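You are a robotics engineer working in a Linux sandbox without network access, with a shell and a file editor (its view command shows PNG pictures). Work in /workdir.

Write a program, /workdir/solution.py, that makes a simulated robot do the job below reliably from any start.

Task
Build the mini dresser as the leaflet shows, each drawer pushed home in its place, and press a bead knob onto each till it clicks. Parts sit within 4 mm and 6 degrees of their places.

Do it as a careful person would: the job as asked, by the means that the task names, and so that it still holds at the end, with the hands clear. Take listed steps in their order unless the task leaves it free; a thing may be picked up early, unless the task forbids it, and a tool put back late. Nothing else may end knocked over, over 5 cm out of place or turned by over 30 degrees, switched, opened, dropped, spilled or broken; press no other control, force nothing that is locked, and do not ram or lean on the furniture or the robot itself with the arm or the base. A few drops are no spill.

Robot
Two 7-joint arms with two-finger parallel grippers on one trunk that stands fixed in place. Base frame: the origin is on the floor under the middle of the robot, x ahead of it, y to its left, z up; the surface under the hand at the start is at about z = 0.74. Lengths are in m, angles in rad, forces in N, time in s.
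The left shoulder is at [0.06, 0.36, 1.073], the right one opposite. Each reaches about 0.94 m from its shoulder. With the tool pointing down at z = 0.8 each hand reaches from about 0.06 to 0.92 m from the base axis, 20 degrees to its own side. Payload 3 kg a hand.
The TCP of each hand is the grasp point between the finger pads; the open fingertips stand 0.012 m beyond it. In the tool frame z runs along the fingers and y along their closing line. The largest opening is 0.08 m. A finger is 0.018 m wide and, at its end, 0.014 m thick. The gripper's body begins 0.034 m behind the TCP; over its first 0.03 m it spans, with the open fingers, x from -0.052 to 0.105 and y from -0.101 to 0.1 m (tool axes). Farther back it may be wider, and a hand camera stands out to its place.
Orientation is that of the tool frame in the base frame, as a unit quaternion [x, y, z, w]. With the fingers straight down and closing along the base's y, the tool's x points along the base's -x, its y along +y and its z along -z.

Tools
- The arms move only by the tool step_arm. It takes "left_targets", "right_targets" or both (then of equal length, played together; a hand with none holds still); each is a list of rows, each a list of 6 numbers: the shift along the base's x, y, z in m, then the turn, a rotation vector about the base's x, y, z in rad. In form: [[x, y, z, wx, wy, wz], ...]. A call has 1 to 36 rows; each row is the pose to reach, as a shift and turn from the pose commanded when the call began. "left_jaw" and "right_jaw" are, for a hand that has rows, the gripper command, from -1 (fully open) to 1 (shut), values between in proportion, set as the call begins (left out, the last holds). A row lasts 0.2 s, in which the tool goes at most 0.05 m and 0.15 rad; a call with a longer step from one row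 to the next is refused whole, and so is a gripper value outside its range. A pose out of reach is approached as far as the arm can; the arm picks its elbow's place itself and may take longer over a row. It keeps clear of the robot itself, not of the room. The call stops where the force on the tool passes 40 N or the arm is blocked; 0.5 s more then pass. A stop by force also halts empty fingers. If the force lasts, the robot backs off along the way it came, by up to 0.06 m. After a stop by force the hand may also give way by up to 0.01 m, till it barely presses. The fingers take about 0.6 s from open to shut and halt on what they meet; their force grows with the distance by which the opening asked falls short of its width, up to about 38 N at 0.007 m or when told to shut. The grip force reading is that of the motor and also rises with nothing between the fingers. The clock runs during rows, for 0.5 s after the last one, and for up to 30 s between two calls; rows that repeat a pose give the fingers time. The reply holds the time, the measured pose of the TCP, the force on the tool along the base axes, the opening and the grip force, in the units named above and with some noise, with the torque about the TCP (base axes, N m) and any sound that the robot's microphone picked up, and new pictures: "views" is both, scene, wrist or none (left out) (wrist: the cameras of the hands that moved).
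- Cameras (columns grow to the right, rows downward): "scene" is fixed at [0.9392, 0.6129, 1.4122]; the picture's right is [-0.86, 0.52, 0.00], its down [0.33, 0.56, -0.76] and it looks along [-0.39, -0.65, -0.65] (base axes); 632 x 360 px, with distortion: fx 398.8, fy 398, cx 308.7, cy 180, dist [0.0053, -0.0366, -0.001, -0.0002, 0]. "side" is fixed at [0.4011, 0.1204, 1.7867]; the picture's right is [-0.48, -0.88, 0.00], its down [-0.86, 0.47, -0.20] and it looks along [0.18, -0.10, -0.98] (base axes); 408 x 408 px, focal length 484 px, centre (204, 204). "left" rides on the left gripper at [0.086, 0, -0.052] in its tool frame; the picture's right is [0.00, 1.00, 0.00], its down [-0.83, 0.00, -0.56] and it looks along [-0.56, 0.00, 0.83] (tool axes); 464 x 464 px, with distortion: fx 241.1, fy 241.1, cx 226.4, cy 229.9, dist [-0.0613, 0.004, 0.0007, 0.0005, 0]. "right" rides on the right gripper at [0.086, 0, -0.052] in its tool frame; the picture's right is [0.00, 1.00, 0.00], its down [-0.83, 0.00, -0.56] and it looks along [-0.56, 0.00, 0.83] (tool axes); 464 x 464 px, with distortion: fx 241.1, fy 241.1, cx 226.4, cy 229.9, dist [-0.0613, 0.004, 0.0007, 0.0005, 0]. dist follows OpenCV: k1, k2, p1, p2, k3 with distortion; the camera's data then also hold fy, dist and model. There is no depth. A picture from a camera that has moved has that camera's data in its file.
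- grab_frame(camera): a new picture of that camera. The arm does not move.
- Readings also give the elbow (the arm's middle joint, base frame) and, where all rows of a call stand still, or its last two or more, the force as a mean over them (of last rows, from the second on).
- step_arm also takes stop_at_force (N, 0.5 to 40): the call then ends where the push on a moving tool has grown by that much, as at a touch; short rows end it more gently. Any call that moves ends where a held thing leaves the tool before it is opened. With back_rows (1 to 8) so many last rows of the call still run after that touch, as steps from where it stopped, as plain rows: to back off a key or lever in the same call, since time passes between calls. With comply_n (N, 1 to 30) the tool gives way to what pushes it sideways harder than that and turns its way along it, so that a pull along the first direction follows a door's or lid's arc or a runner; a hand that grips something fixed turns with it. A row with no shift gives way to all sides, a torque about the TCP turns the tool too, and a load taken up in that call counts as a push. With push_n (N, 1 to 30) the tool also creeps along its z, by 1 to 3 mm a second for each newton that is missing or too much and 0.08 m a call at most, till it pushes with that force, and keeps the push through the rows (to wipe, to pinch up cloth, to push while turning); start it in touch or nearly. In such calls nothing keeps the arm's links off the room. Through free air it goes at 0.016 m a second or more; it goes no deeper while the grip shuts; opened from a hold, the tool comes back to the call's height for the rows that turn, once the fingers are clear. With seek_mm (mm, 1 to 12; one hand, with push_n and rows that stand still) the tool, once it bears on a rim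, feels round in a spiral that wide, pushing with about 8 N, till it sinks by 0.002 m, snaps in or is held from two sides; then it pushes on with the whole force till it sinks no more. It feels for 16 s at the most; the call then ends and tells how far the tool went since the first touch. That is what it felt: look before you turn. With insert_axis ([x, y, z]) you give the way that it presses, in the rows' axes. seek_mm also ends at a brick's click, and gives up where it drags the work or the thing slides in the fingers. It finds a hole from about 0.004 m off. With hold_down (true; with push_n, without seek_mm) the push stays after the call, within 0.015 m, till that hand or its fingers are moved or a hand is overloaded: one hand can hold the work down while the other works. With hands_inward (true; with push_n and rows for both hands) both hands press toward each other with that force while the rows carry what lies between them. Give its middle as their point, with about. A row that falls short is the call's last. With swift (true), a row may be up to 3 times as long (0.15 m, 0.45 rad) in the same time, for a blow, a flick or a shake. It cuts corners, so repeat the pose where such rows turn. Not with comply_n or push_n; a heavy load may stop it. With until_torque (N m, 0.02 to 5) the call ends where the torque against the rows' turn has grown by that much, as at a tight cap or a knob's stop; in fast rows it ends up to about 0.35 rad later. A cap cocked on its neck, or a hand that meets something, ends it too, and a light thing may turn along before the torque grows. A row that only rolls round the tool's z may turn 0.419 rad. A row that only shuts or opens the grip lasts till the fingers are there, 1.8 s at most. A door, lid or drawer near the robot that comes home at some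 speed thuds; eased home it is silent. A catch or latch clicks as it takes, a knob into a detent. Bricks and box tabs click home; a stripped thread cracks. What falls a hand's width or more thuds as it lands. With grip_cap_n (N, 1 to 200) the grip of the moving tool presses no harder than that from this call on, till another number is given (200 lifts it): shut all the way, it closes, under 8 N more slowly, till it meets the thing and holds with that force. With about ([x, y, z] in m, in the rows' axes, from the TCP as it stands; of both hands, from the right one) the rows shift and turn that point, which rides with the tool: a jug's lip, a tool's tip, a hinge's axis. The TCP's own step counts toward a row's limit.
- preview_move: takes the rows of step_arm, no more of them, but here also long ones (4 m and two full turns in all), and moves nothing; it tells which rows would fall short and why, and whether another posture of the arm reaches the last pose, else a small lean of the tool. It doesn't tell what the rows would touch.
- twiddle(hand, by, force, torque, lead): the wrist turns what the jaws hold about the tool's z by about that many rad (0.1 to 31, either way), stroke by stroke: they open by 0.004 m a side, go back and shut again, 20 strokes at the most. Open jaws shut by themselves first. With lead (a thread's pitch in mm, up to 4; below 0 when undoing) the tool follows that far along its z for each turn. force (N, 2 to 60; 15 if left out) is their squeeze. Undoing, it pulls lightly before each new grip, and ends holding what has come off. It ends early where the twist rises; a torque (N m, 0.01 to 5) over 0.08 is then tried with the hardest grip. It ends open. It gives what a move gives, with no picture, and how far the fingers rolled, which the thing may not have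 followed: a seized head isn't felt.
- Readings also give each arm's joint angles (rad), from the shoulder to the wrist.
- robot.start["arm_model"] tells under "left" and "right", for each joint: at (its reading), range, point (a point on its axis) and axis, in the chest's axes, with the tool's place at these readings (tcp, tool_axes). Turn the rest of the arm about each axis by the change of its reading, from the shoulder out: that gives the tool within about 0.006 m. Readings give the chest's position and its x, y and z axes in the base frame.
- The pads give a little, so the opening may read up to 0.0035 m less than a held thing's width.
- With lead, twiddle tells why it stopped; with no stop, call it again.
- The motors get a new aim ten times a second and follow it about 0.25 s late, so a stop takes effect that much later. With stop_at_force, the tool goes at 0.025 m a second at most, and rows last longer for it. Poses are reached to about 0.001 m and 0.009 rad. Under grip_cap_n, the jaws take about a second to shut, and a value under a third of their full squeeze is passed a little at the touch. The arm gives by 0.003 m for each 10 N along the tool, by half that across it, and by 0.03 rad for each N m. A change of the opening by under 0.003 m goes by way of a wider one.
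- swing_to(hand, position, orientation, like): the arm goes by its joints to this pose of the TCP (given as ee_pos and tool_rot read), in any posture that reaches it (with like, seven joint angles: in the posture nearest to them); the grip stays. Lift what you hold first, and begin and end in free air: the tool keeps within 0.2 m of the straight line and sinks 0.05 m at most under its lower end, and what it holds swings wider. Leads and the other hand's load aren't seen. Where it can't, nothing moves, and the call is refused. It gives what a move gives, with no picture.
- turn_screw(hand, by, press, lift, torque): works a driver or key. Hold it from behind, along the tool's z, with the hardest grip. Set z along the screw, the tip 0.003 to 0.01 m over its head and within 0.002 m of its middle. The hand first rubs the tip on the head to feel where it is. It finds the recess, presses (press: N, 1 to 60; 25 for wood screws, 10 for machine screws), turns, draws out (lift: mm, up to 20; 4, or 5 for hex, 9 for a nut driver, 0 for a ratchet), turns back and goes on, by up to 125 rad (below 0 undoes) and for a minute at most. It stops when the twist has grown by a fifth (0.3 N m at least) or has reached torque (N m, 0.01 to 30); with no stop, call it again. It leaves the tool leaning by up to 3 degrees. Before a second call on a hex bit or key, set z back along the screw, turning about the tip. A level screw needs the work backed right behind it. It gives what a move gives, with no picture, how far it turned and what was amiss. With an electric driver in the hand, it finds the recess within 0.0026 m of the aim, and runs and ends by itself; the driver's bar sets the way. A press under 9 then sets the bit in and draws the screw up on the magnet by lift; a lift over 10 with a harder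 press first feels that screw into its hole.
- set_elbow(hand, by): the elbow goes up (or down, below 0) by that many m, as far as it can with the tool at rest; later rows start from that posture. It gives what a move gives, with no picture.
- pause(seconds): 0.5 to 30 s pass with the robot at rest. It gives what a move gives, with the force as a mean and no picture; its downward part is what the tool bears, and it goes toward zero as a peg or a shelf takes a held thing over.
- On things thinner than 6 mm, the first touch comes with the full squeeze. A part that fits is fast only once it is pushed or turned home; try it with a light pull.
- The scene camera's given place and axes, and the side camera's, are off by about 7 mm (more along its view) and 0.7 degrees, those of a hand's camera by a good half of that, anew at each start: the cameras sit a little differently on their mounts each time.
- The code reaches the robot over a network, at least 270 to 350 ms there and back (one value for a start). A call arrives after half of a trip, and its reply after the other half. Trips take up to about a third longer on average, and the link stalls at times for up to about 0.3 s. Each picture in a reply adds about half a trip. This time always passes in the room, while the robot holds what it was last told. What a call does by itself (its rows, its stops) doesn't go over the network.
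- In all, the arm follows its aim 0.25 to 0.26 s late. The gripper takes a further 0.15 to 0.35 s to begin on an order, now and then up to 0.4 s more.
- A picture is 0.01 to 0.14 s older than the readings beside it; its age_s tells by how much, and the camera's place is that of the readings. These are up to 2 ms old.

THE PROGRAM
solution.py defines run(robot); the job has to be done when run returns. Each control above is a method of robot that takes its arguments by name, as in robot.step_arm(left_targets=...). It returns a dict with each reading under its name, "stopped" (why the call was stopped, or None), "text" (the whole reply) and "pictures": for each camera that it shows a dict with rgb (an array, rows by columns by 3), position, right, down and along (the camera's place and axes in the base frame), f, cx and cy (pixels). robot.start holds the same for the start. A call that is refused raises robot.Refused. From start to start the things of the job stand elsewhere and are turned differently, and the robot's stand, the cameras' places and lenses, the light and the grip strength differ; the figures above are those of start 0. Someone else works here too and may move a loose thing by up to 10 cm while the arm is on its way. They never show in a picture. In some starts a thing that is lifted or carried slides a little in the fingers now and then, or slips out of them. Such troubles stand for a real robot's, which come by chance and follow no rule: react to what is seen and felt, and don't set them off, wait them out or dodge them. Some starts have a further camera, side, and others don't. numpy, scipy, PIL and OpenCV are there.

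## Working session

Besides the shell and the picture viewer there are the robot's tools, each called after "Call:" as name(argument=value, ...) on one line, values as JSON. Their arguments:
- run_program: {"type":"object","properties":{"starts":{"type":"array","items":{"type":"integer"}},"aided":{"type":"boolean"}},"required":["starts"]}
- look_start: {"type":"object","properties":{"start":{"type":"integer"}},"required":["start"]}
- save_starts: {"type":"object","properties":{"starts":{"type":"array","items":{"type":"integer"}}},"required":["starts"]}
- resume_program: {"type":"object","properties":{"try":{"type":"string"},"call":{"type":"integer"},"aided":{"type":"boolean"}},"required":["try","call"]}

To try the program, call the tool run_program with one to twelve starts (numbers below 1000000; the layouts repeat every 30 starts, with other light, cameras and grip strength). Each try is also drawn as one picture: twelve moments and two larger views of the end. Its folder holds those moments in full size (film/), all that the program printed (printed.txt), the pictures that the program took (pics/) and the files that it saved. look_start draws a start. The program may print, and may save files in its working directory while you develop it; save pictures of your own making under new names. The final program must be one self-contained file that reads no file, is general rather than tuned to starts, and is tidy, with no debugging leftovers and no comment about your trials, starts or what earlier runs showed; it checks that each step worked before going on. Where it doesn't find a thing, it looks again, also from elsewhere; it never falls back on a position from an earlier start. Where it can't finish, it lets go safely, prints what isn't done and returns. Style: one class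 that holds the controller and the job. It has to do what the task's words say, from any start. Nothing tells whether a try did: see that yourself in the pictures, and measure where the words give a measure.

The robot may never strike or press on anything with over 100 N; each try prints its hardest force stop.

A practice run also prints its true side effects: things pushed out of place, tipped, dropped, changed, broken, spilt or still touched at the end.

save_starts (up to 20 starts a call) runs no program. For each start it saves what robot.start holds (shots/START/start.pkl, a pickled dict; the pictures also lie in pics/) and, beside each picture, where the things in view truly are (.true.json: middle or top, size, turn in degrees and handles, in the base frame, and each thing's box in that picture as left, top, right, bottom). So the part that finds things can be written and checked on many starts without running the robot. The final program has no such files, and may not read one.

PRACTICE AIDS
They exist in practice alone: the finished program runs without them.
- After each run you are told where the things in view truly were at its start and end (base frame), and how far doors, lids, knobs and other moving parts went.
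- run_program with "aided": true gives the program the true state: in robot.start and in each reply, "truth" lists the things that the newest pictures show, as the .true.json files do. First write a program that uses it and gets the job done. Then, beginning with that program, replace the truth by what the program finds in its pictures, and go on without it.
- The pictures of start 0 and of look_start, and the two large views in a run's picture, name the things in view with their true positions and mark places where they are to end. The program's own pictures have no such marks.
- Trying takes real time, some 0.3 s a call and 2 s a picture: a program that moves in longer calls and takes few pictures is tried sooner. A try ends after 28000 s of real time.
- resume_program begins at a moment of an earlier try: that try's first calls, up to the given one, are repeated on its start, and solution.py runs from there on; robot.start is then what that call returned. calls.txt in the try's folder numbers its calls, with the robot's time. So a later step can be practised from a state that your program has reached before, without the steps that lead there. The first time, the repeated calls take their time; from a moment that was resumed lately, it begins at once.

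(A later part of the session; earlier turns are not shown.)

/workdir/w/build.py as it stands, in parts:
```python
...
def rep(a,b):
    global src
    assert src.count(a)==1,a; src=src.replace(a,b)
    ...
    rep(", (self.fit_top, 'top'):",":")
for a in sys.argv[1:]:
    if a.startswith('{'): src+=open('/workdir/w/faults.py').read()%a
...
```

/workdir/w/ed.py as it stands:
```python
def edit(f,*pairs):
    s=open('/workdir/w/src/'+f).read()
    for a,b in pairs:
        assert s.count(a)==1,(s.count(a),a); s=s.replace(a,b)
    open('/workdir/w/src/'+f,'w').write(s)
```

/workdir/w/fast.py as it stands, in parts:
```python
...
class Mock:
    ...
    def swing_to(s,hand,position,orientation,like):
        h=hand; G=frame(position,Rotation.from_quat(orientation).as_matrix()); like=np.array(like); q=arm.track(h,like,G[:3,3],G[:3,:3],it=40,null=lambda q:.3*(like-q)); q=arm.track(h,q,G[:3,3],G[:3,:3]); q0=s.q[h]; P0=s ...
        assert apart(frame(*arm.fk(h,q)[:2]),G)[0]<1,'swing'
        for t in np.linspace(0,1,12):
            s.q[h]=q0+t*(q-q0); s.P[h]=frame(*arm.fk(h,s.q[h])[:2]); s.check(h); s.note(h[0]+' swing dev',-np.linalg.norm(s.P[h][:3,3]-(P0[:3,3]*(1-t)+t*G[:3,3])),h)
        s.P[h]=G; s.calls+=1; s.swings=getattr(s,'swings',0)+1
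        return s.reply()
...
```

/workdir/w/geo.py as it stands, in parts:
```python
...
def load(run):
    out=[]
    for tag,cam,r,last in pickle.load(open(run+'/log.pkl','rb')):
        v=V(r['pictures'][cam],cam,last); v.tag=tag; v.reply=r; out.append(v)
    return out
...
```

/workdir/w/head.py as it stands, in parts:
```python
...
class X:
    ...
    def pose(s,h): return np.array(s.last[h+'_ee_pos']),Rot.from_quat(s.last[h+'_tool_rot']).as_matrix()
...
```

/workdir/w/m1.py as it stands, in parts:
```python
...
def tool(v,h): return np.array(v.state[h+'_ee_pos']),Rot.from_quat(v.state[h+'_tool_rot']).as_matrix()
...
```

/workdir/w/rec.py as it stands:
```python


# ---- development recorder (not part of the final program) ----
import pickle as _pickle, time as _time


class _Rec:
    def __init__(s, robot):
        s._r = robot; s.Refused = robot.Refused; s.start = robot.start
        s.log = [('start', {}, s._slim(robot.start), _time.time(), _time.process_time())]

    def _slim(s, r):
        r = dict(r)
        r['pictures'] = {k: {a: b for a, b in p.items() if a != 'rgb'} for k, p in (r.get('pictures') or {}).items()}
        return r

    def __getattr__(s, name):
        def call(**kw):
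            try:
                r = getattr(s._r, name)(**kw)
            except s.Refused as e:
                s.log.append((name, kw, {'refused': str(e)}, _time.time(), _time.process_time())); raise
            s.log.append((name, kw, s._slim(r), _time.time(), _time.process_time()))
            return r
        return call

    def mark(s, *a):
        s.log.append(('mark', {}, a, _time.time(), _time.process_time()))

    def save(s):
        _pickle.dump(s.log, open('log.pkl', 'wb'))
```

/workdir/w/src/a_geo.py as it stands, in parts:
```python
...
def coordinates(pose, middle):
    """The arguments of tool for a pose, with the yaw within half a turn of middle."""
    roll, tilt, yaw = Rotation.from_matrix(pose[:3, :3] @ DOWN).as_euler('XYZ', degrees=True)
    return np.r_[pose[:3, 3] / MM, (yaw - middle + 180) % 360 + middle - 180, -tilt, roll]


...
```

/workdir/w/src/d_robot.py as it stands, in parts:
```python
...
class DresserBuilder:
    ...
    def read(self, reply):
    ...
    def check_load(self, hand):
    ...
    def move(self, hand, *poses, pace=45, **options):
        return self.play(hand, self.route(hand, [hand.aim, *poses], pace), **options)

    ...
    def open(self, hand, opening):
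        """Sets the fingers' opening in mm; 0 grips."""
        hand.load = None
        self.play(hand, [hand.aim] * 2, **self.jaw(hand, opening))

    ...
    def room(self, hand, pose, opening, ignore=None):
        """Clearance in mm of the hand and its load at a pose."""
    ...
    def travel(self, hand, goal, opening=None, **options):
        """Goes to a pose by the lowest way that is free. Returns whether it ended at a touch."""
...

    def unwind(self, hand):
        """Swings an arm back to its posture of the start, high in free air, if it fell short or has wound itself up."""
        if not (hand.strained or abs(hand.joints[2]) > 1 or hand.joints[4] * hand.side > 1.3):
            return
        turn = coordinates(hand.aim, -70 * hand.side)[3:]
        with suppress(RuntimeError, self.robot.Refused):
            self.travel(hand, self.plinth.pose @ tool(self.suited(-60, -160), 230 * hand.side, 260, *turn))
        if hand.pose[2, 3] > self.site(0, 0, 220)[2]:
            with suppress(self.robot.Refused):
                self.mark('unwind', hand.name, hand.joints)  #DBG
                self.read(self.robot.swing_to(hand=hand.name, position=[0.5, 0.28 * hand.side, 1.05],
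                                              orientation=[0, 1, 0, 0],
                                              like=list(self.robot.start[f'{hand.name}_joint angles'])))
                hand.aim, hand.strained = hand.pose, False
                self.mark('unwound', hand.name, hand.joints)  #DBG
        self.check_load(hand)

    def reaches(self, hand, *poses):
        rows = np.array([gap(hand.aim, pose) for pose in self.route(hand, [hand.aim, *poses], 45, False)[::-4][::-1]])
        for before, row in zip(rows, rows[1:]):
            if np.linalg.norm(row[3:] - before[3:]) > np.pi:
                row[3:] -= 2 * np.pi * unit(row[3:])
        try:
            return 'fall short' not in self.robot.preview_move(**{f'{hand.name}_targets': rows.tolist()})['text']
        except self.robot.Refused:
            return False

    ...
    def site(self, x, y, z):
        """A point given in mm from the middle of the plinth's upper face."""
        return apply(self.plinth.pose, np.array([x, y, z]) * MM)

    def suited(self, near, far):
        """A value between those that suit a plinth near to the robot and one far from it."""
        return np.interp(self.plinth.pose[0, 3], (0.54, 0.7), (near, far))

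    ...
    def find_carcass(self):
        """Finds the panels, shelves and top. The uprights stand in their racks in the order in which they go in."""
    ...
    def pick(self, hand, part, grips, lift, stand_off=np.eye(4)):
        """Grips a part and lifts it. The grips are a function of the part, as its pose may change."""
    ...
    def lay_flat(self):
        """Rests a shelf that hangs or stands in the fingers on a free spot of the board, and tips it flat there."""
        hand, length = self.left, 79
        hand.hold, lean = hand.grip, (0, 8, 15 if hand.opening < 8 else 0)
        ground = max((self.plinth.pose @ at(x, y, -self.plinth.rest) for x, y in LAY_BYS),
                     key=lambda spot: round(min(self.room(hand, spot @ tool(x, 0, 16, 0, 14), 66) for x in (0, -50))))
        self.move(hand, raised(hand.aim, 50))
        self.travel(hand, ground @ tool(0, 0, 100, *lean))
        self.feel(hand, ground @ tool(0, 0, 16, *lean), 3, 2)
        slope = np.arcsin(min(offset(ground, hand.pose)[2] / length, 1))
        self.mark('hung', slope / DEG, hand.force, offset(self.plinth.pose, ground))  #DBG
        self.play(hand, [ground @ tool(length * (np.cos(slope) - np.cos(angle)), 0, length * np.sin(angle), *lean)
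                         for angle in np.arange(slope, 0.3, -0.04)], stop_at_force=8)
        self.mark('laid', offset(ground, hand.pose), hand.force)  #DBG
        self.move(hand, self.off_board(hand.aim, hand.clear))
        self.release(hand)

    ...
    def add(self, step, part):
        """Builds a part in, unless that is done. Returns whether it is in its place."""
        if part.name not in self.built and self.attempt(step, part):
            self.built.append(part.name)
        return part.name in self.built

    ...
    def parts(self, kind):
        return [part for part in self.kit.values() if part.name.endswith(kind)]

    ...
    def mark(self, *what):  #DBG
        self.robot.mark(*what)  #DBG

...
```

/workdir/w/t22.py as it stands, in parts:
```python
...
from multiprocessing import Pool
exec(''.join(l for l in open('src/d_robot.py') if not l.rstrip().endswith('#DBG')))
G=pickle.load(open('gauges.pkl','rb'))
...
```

```bash
cd /workdir/w; python - <<'E'
from lv import *
import collections
S=collections.defaultdict(list)
for d in sorted(glob.glob('../runs/034*')+glob.glob('../runs/027*')):
    for e in load(d,False):
        if e[0]=='mark':
            if e[2][0]=='step': S[e[2][1].split()[-1]].append([r['left_joint angles'][2],r['left_joint angles'][4],r['right_joint angles'][2],r['right_joint angles'][4]])
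        elif 'left_joint angles' in e[2]: r=e[2]
for k,v in S.items(): print(k,np.round(np.min(v,0),2).tolist(),np.round(np.max(v,0),2).tolist())
E
sed -n 11,18p fast.py; sed -n 45,66p fast.py; sed -n 100,115p fast.py
```

```text
panel [-0.15, -0.19, -0.18, -0.02] [0.4, 0.14, 0.35, 1.04]
shelf [-0.77, -0.29, -0.18, 0.65] [0.23, 0.71, 0.35, 1.04]
top [-0.86, -0.16, -0.28, 0.65] [0.18, 1.57, 0.35, 1.04]
drawer [-0.8, -2.29, -0.14, -0.06] [0.45, -1.44, 0.32, 0.55]
knob [-0.26, -2.29, -0.36, -0.04] [0.45, -1.52, 0.06, 0.18]
    def __init__(s,O,top):
        s.K=K=make_kit(); s.o=o=at(*O,748); K['plinth'].pose=o@at(z=18); s.rows=s.calls=s.pics=0; s.step='survey'; s.worst={}
        for n,a in{'back panel':at(-65,190,57,90),'right panel':at(25,140,57),'middle panel':at(25,190,57),'left panel':at(25,240,57),'right shelf':at(-110,335,11.5),'left shelf':at(15,335,11.5),
            'pink drawer':at(-117,-245,21),'teal drawer':at(8,-155,21),'orange drawer':at(-117,-155,21),'blue drawer':at(8,-245,21),'top':at(top[0],top[1],6,top[2]+90),
            'pink knob':at(-153.5,-335,8.1),'teal knob':at(-93.5,-335,8.1),'orange knob':at(-33.5,-335,8.1),'blue knob':at(26.5,-335,8.1)}.items(): K[n].pose=o@a
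        for n,a in EXTRA.items(): K[n].pose=o@at(*a)
        s.q={h:arm.AM[h]['at'].copy() for h in('left','right')}; s.P={h:frame(*arm.fk(h,s.q[h])[:2]) for h in s.q}; s.w={'left':80,'right':80}; s.held={}
        s.start=s.reply(); s.start['pictures']={h:s.pic(h) for h in s.P}; s.start['arm_model']=arm.D['arm_model']; s.start['chest position']=arm.CH
    def follow(s,h,R,real):
        q=s.q[h]; P0=s.P[h]; short=0
        for r in R:
            G=frame(P0[:3,3]+r[:3],twist(r)[:3,:3]@P0[:3,:3]); q1=arm.track(h,q,G[:3,3],G[:3,:3],it=4 if real else 14); P=frame(*arm.fk(h,q1)[:2]); d=apart(P,G)
            if d[0]>1: q1=arm.track(h,q1,G[:3,3],G[:3,:3],it=8); P=frame(*arm.fk(h,q1)[:2]); d=apart(P,G)
            bad=d[0]>2 or d[1]>1; short=max(short,d[0] if bad else 0)
            if real:
                s.q[h]=q1; s.P[h]=G; s.check(h)
                if np.abs(q1-q).max()>0.5: s.note(h[0]+' jump',-np.abs(q1-q).max(),h)
                if bad: s.note(h[0]+' SHORT',-d[0],h)
            q=q1
        return short
    def preview_move(s,**k):
        h='left' if 'left_targets' in k else 'right'
        return {'text':'fall short' if s.follow(h,np.array(k[h+'_targets']),False) else 'ok'}
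    def swing_to(s,hand,position,orientation,like):
        h=hand; G=frame(position,Rotation.from_quat(orientation).as_matrix()); like=np.array(like); q=arm.track(h,like,G[:3,3],G[:3,:3],it=40,null=lambda q:.3*(like-q)); q=arm.track(h,q,G[:3,3],G[:3,:3]); q0=s.q[h]; P0=s.P[h]
        assert apart(frame(*arm.fk(h,q)[:2]),G)[0]<1,'swing'
        for t in np.linspace(0,1,12):
            s.q[h]=q0+t*(q-q0); s.P[h]=frame(*arm.fk(h,s.q[h])[:2]); s.check(h); s.note(h[0]+' swing dev',-np.linalg.norm(s.P[h][:3,3]-(P0[:3,3]*(1-t)+t*G[:3,3])),h)
        s.P[h]=G; s.calls+=1; s.swings=getattr(s,'swings',0)+1
        return s.reply()
def shade(view,pose,points):
    p=np.array(points)
    if abs(p[0,0])>30: return 10 if p[0,0]>0 else 100
    return 10 if p[0,0]>0 and np.abs(p[:,1]).max()<2 else 100
def mark(self,*a):
    if a[0]=='step': m.step=a[1]
DresserBuilder.mark=mark; DresserBuilder.note=lambda *a:None
EXTRA=eval(os.environ.get('EXTRA','{}'))
for i in (map(int,sys.argv[1:]) if sys.argv[1:] else range(len(LAY))):
    m=Mock(*LAY[i]); print('==',i,LAY[i]); B=DresserBuilder(m); B.run(); print('  calls',m.calls,'rows',m.rows,'pics',m.pics,'swings',getattr(m,'swings',0))
    for k,v in sorted(m.worst.items()): print('   %s %.3f'%(k,v[0]),*v[1:])
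```

```bash
cd /workdir/w && python - <<'E'
from ed import edit
s=open('src/d_robot.py').read()
old=s[s.index('    def unwind(self, hand):'):s.index('    def reaches(self')]
edit('d_robot.py',(old,'''    def rise(self, hand):
        """Takes a hand high into free air, leaning it forward if its wrist is at its end. Returns whether it did."""
        for lean in 0, 20, 20:
            stop = coordinates(hand.aim, -70 * hand.side) + (0, 0, 0, 0, lean, 0)
            with suppress(RuntimeError, self.robot.Refused):
                if lean and self.room(hand, tool(*stop), hand.opening) > 5:
                    self.move(hand, tool(*stop))
                self.travel(hand, self.plinth.pose @ tool(self.suited(-60, -160), 230 * hand.side, 260, *stop[3:]))
            if hand.pose[2, 3] > self.site(0, 0, 220)[2]:
                return True
        return False

    def unwind(self, hand):
        """Swings an arm back to its posture of the start if it fell short or has wound itself up."""
        if (hand.strained or abs(hand.joints[2]) > 1 or hand.joints[4] * hand.side > 1.3) and self.rise(hand):
            with suppress(self.robot.Refused):
                self.mark('unwind', hand.name, hand.joints)  #DBG
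                self.read(self.robot.swing_to(hand=hand.name, position=[0.5, 0.28 * hand.side, 1.05],
                                              orientation=[0, 1, 0, 0],
                                              like=list(self.robot.start[f'{hand.name}_joint angles'])))
                hand.aim, hand.strained = hand.pose, False
                self.mark('unwound', hand.name, hand.joints)  #DBG
            self.check_load(hand)

'''),
("(0, 8, 15 if hand.opening < 8 else 0)","(0, self.suited(-4, 8), 15 if hand.opening < 8 else 0)"))
s=open('build.py').read()
s=s.replace("for a in sys.argv[1:]:","""if 'flip' in sys.argv:
    rep("        self.find_carcass()\\n",'''        self.find_carcass()
        h = self.left
        for spot_, part in zip(((-150, 0, 45, 0, 5), (-110, 335, 45, 0, 0)), self.parts('panel')):
            self.rise(h); g = self.plinth.pose @ tool(-100, 150, 300, 0, 45)
            self.read(self.robot.swing_to(hand='left', position=g[:3, 3].tolist(), orientation=Rotation.from_matrix(g[:3, :3]).as_quat().tolist(), like=[0.5,0.38,0.43,2.19,2.44,-0.56,-1.66])); h.aim = h.pose
            print(h.joints)
            self.move(h, self.plinth.pose @ tool(*spot_[:2], 140, 0, 25), self.plinth.pose @ tool(*spot_)); print(h.joints)
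            self.add(self.stand_panel, part)
        part = self.kit['left shelf']
        self.pick(h, part, lambda _: [(tool(0, 0, 4, y), 54, 66) for y in (0, 180) if (part.pose @ tool(0, 0, 4, y))[0, 0] < 0], 15)
        self.travel(h, self.plinth.pose @ tool(-150, -20, 70, 0, 0)); self.move(h, self.plinth.pose @ tool(-150, -20, 70, 0, 0, 0))
        return
''')
for a in sys.argv[1:]:""")
open('build.py','w').write(s)
E
python build.py flip
```

```text
1550 lines
```

Call:
run_program(starts=[19,5])

```text
start 19: the program ran to its end; ended at 220 s after 99 calls; force stops 0; side effects: none; picture: runs/037_start19/film.png
truly, at the start (base frame, m): side panel middle [0.56, 0.282, 0.805], turned 0.0 degrees; middle panel middle [0.56, 0.235, 0.805], turned 0.0 degrees; side panel middle [0.56, 0.188, 0.805], turned -180.0 degrees; wide panel middle [0.47, 0.235, 0.805], turned -90.0 degrees; card shelf middle [0.55, 0.38, 0.759], turned -90.0 degrees; card shelf middle [0.425, 0.38, 0.759], turned -90.0 degrees; dresser top middle [0.372, 0.235, 0.761], turned -90.0 degrees; card drawer middle [0.418, -0.2, 0.769], turned -90.0 degrees; card drawer middle [0.543, -0.11, 0.769], turned -90.0 degrees; card drawer middle [0.418, -0.11, 0.769], turned -90.0 degrees; card drawer middle [0.543, -0.2, 0.769], turned -90.0 degrees; bead knob middle [0.561, -0.29, 0.756], turned -90.0 degrees; bead knob middle [0.501, -0.29, 0.756], turned -90.0 degrees; bead knob middle [0.441, -0.29, 0.756], turned -90.0 degrees; bead knob middle [0.381, -0.29, 0.756], turned -90.0 degrees; mini dresser leaflet middle [0.751, 0.032, 0.873], turned -91.0 degrees
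truly, at the end (base frame, m): side panel middle [0.56, 0.282, 0.805], turned 0.0 degrees; middle panel middle [0.56, 0.235, 0.805], turned 0.0 degrees; side panel middle [0.529, -0.014, 0.809], turned -180.0 degrees; wide panel middle [0.576, 0.045, 0.809], turned -90.0 degrees; card shelf middle [0.541, 0.362, 0.759], turned -90.0 degrees; card shelf middle [0.425, 0.38, 0.759], turned -90.0 degrees; dresser top middle [0.372, 0.235, 0.761], turned -90.0 degrees; card drawer middle [0.418, -0.2, 0.769], turned -90.0 degrees; card drawer middle [0.543, -0.11, 0.769], turned -90.0 degrees; card drawer middle [0.418, -0.11, 0.769], turned -90.0 degrees; card drawer middle [0.543, -0.2, 0.769], turned -90.0 degrees; bead knob middle [0.561, -0.29, 0.756], turned -90.0 degrees; bead knob middle [0.501, -0.29, 0.756], turned -90.0 degrees; bead knob middle [0.441, -0.29, 0.756], turned -90.0 degrees; bead knob middle [0.381, -0.29, 0.756], turned -90.0 degrees; grooved plinth middle [0.534, 0.044, 0.757], turned -90.0 degrees
[0.063, -0.36, 0.693, 2.531, 2.334, -0.422, -1.679]
[-1.916, -0.419, 2.824, 2.103, 2.875, -0.478, -1.972]
[0.08, -0.349, 0.679, 2.529, 2.316, -0.431, -1.662]
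[2.431, -0.565, -2.306, 2.327, 2.32, -0.572, -2.372]
the left shelf lay where it could not be gripped
Not done: middle panel, left panel, right shelf, left shelf, top, pink drawer, teal drawer, orange drawer, blue drawer, pink knob, teal knob, orange knob, blue knob

start 5: the program ran to its end; ended at 204 s after 92 calls; force stops 0; side effects: none; picture: runs/037_start5/film.png
truly, at the start (base frame, m): side panel middle [0.56, 0.332, 0.805], turned 0.0 degrees; middle panel middle [0.56, 0.285, 0.805], turned 0.0 degrees; side panel middle [0.56, 0.238, 0.805], turned -180.0 degrees; wide panel middle [0.47, 0.285, 0.805], turned -90.0 degrees; card shelf middle [0.55, 0.43, 0.759], turned -90.0 degrees; card shelf middle [0.425, 0.43, 0.759], turned -90.0 degrees; dresser top middle [0.385, 0.259, 0.761], turned 87.0 degrees; card drawer middle [0.418, -0.15, 0.769], turned -90.0 degrees; card drawer middle [0.543, -0.06, 0.769], turned -90.0 degrees; card drawer middle [0.418, -0.06, 0.769], turned -90.0 degrees; card drawer middle [0.543, -0.15, 0.769], turned -90.0 degrees; bead knob middle [0.561, -0.24, 0.756], turned -90.0 degrees; bead knob middle [0.501, -0.24, 0.756], turned -90.0 degrees; bead knob middle [0.441, -0.24, 0.756], turned -90.0 degrees; bead knob middle [0.381, -0.24, 0.756], turned -90.0 degrees; mini dresser board middle [0.465, 0.095, 0.75], turned -90.0 degrees
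truly, at the end (base frame, m): side panel middle [0.56, 0.332, 0.805], turned 0.0 degrees; middle panel middle [0.56, 0.285, 0.805], turned 0.0 degrees; side panel middle [0.53, 0.037, 0.809], turned -180.0 degrees; wide panel middle [0.576, 0.095, 0.809], turned -90.0 degrees; card shelf middle [0.54, 0.409, 0.759], turned -90.0 degrees; card shelf middle [0.425, 0.43, 0.759], turned -90.0 degrees; dresser top middle [0.391, 0.196, 0.761], turned 87.0 degrees; card drawer middle [0.418, -0.15, 0.769], turned -90.0 degrees; card drawer middle [0.543, -0.06, 0.769], turned -90.0 degrees; card drawer middle [0.418, -0.06, 0.769], turned -90.0 degrees; card drawer middle [0.543, -0.15, 0.769], turned -90.0 degrees; bead knob middle [0.561, -0.24, 0.756], turned -90.0 degrees; bead knob middle [0.501, -0.24, 0.756], turned -90.0 degrees; bead knob middle [0.441, -0.24, 0.756], turned -90.0 degrees; bead knob middle [0.381, -0.24, 0.756], turned -90.0 degrees; grooved plinth middle [0.535, 0.095, 0.757], turned -90.0 degrees
[0.206, -0.419, 0.443, 2.615, 2.3, -0.387, -1.759]
[0.216, 0.579, 0.672, 2.19, 2.311, -0.565, -1.62]
[0.188, -0.422, 0.454, 2.609, 2.327, -0.38, -1.787]
[2.342, -0.555, -2.356, 2.297, 2.375, -0.569, -2.557]
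the left shelf lay where it could not be gripped
Not done: middle panel, left panel, right shelf, left shelf, top, pink drawer, teal drawer, orange drawer, blue drawer, pink knob, teal knob, orange knob, blue knob
```

```bash
cd /workdir/w; for s in 19 5; do echo == $s; python lv.py 037_start$s 'panel' -a | grep -E -B7 'unwound' | sed 's/left hand out of reach, approached as far as the arm can://; s/(1 is at the shoulder)//' | cut -c1-230; done
```

```text
== 19
#31 step back panel 0
  #32 76s l r10 [-95.7 141.0 196.4 -0.1 17.9 0.6] F [0.3 0.3 -0.4] w80.0  row 6 (row 6: joint 3, 5, 6 at its end ; short by 0.011 m and 0.017 rad) q [-2.23, -0.09, 2.78, 2.24, 2.88, -0.57, -2.38]
  #33 78s l r4 [-95.1 140.1 197.3 0.4 38.0 1.0] F [-0.1 0.0 0.7] w80.0  
  #34 79s l r4 [-58.9 229.7 262.7 0.1 38.1 0.7] F [0.4 -0.6 1.0] w80.0  
   unwind left [-1.9 0.3 2.5 2.6 1.9 -0.6 -1.5]
   unwound left [0.2 -0.3 -0.0 2.4 -0.0 1.0 0.2]
--
#59 step right panel 0
  #60 144s l r9 [-100.7 313.3 89.9 -0.3 0.6 0.2] F [0.4 -0.2 -0.6] w24.4  row 3 (row 3: joint 5, 6 at its end ; short by 0.012 m and 0.0 rad) q [2.79, -0.37, -2.7, 2.24, 2.84, -0.57, -2.84]
  #61 146s l r4 [-100.9 312.2 89.7 -0.3 18.3 -0.0] F [0.1 -0.2 0.1] w24.4  
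  #62 148s l r7 [-69.0 248.2 217.5 -0.2 18.5 -0.0] F [-0.1 -0.3 0.3] w24.4  row 5 (row 5: joint 5, 6 at its end ; short by 0.011 m and 0.0 rad) q [1.8, -0.07, -1.52, 2.28, 2.85, -0.58, -2.66]
  #63 150s l r4 [-70.8 249.5 216.8 -0.4 38.8 -0.2] F [0.4 0.2 -0.2] w24.4  
  #64 152s l r2 [-64.0 232.8 259.5 -0.4 39.0 -0.1] F [-0.6 -1.2 0.9] w24.4  
   unwind left [0.7 -0.3 -0.1 2.6 2.0 -0.4 -1.6]
   unwound left [0.2 -0.3 0.0 2.4 0.0 1.0 0.2]
== 5
#31 step back panel 0
  #32 72s l r11 [-121.5 77.1 113.4 0.2 5.7 -0.6] F [-1.0 -0.7 0.8] w80.1  row 5 (row 5: joint 5, 6 at its end ; short by 0.034 m and 0.017 rad) q [0.23, 0.31, 0.36, 2.21, 2.85, -0.57, -2.34]
  #33 74s l r4 [-120.6 77.5 113.4 -0.1 25.3 -0.6] F [-0.2 0.7 0.4] w80.1  
  #34 76s l r8 [-59.9 230.9 259.7 -0.2 25.4 -0.8] F [0.5 0.4 0.2] w80.1  
   unwind left [0.8 -0.2 -0.6 2.3 2.8 -0.6 -2.7]
   unwound left [-0.1 -0.3 0.3 2.4 0.1 1.0 0.1]
--
  #57 129s l r9 [-59.1 231.0 261.7 -90.0 0.1 -0.4] F [0.0 0.3 -0.3] w23.7  
  #59 137s l r14 [-108.6 334.1 46.4 -0.2 0.0 0.1] F [-0.3 0.6 -0.7] w23.7  
#59 step right panel 0
  #60 138s l r9 [-100.3 313.5 85.4 -0.2 0.2 0.3] F [-0.3 0.3 0.5] w23.7  row 3 (row 3: joint 5, 6 at its end ; short by 0.017 m and 0.0 rad) q [2.68, -0.38, -2.73, 2.23, 2.85, -0.57, -2.97]
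  #61 140s l r4 [-100.7 315.0 85.4 -0.3 20.0 -0.1] F [-0.3 1.4 0.2] w23.7  
  #62 144s l r7 [-59.8 230.6 261.3 -0.2 20.4 0.2] F [-0.1 0.5 -0.7] w23.7  
   unwind left [2.4 0.7 -2.2 2.7 0.9 0.7 -0.5]
   unwound left [-0.1 -0.3 0.3 2.4 0.1 1.0 0.1]
```

```bash
cd /workdir/w && python build.py final && awk 'length>120{print FILENAME": "FNR": "length}' ../solution.py; python -m pyflakes ../solution.py 2>&1 | head; python - <<'E'
import ast,re,collections
src=open('/workdir/solution.py').read(); T=ast.parse(src)
words=collections.Counter(re.findall(r'\w+',src))
for n in ast.walk(T):
    if isinstance(n,ast.FunctionDef):
        if words[n.name]<2 and n.name!='__init__': print('unused def',n.name)
        st={x.id for x in ast.walk(n) if isinstance(x,ast.Name) and isinstance(x.ctx,ast.Store)}|{a.arg for a in n.args.args}; ld={x.id for x in ast.walk(n) if isinstance(x,ast.Name) and isinstance(x.ctx,ast.Load)}
        if st-ld-{'_'}: print(n.name,'unused',st-ld-{'_'})
        if not ast.get_docstring(n) and n.end_lineno-n.lineno>7: print('no doc',n.name)
    if isinstance(n,(ast.Import,ast.ImportFrom)):
        for a in n.names:
            if words[a.asname or a.name]<2: print('unused import',a.name)
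for n in T.body:
    if isinstance(n,ast.Assign):
        for x in ast.walk(n.targets[0]):
            if isinstance(x,ast.Name) and words[x.id]<2: print('unused const',x.id)
E
grep -n "MOUNT" ../solution.py | head -3
```

```text
1471 lines
python3.13: No module named pyflakes
no doc __init__
no doc read
no doc reaches
no doc stand_panel
no doc enter_shelf
no doc slide_shelf
top_grips unused {'self'}
no doc fit_top
no doc enter_drawer
attempt unused {'count'}
no doc assemble
no doc run
167:MOUNT = frame([0.0863, 0, -0.0518], Rotation.from_euler('ZY', [90, 0], degrees=True).as_matrix())
168:MOUNT[:3, :3] = Rotation.from_euler('Y', -34.22, degrees=True).as_matrix() @ MOUNT[:3, :3]
174:    return moved(pose, target - apply(pose @ MOUNT, distance * MM * Z))
```

```bash
cd /workdir/w; ls; wc -l src/*.py ../solution.py; cat build.py
```

```text
a.png
aimv.py
arm.py
b.png
build.py
c.png
cal.py
casts.npy
col.py
cor0.pkl
cors.pkl
data1.py
ed.py
err.pkl
f1.txt
f2.txt
f_0.txt
f_16.txt
f_24.txt
f_8.txt
fast.py
faults.py
gauges.pkl
geo.py
head.py
ik.py
k1.py
k2.py
lg.py
lv.py
m0.png
m1.png
m1.py
m2.png
m2.py
mc.py
mock.py
mont.py
o.png
one.py
proto.py
proto1.py
proto2.py
proto3.py
proto4.py
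q.py
rec.py
sol_020.py
src
src_013
src_016
src_017
src_018
src_020
src_023
src_025
src_026
src_027
src_028
t1.py
t10.py
t11.py
t12.py
t13.py
t14.py
t15.py
t16.py
t17.py
t18.py
t2.py
t20.py
t21.pkl
t21.py
t22.py
t23.py
t24.py
t25.py
t26.py
t27.py
t28.py
t29.py
t3.py
t30.py
t31.py
t32.py
t33.py
t34.py
t4.py
t5.py
t6.py
t7.py
t8.py
t9.py
up.py
vt.py
vt_add.py
   296 src/a_geo.py
    73 src/b_kit.py
   188 src/c_fit.py
   951 src/d_robot.py
     2 src/t_models.py
  1471 ../solution.py
  2981 total
import sys,re
src=''.join(open('/workdir/w/src/%s.py'%f).read() for f in('a_geo','b_kit','c_fit','d_robot'))
def rep(a,b):
    global src
    assert src.count(a)==1,a; src=src.replace(a,b)
if 'final' in sys.argv:
    src='\n'.join(l for l in src.split('\n') if not l.endswith('#DBG')); src=re.sub(r'\n{4,}','\n\n\n',src)
else: src+=open('/workdir/w/rec.py').read()
if 'carcass' in sys.argv: rep('''        self.stand_by()\n        with suppress''','''        return\n        with suppress''')
if 'hard' in sys.argv:
    rep('''            self.creep(self.bearing(hand, peg @ at(8, dy, dz)), force)\n''','''            self.deaf = 'blue' in part.name\n            self.creep(self.bearing(hand, peg @ at(8, dy, dz)), force)\n''')
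    rep('''        if 'snap' in self.text or''','''        if getattr(self, 'deaf', 0): pass\n        elif 'snap' in self.text or''')
    rep('''        self.back_off(21)\n        part.pose = self.seat(part)\n''','''        self.back_off(21)\n        self.clicked |= self.deaf; self.deaf = False\n        part.pose = self.seat(part)\n''')
if 'swing' in sys.argv:
    rep("            self.gauge(hand, views, (14, 15))\n","            if not hasattr(part, 'swung'):\n                part.swung = part.loose = True; raise RuntimeError('test swing')\n            self.gauge(hand, views, (14, 15))\n")
    rep("        ground = max(", "        first = hand.opening > 8 and not hasattr(hand.load, 'laid'); hand.load.laid = 1\n        if first and 'right' in hand.load.name: lean = (0, -25, 0)\n        ground = max(")
    if 'edge' in sys.argv:
        rep("        self.move(hand, raised(hand.aim, 50))\n", "        if first and 'right' in hand.load.name: ground = self.plinth.pose @ at(-172, 20, -18); lean = (0, -50, 0)\n        self.move(hand, raised(hand.aim, 50))\n")
    rep(", (self.fit_top, 'top'):",":")
if 'flip' in sys.argv:
    rep("        self.find_carcass()\n",'''        self.find_carcass()
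        h = self.left
        for spot_, part in zip(((-150, 0, 45, 0, 5), (-110, 335, 45, 0, 0)), self.parts('panel')):
            self.rise(h); g = self.plinth.pose @ tool(-100, 150, 300, 0, 45)
            self.read(self.robot.swing_to(hand='left', position=g[:3, 3].tolist(), orientation=Rotation.from_matrix(g[:3, :3]).as_quat().tolist(), like=[0.5,0.38,0.43,2.19,2.44,-0.56,-1.66])); h.aim = h.pose
            print(h.joints)
            self.move(h, self.plinth.pose @ tool(*spot_[:2], 140, 0, 25), self.plinth.pose @ tool(*spot_)); print(h.joints)
            self.add(self.stand_panel, part)
        part = self.kit['left shelf']
        self.pick(h, part, lambda _: [(tool(0, 0, 4, y), 54, 66) for y in (0, 180) if (part.pose @ tool(0, 0, 4, y))[0, 0] < 0], 15)
        self.travel(h, self.plinth.pose @ tool(-150, -20, 70, 0, 0)); self.move(h, self.plinth.pose @ tool(-150, -20, 70, 0, 0, 0))
        return
''')
for a in sys.argv[1:]:
    if a.startswith('{'): src+=open('/workdir/w/faults.py').read()%a
compile(src,'solution.py','exec'); open('/workdir/solution.py','w').write(src); print(src.count('\n'),'lines')
```

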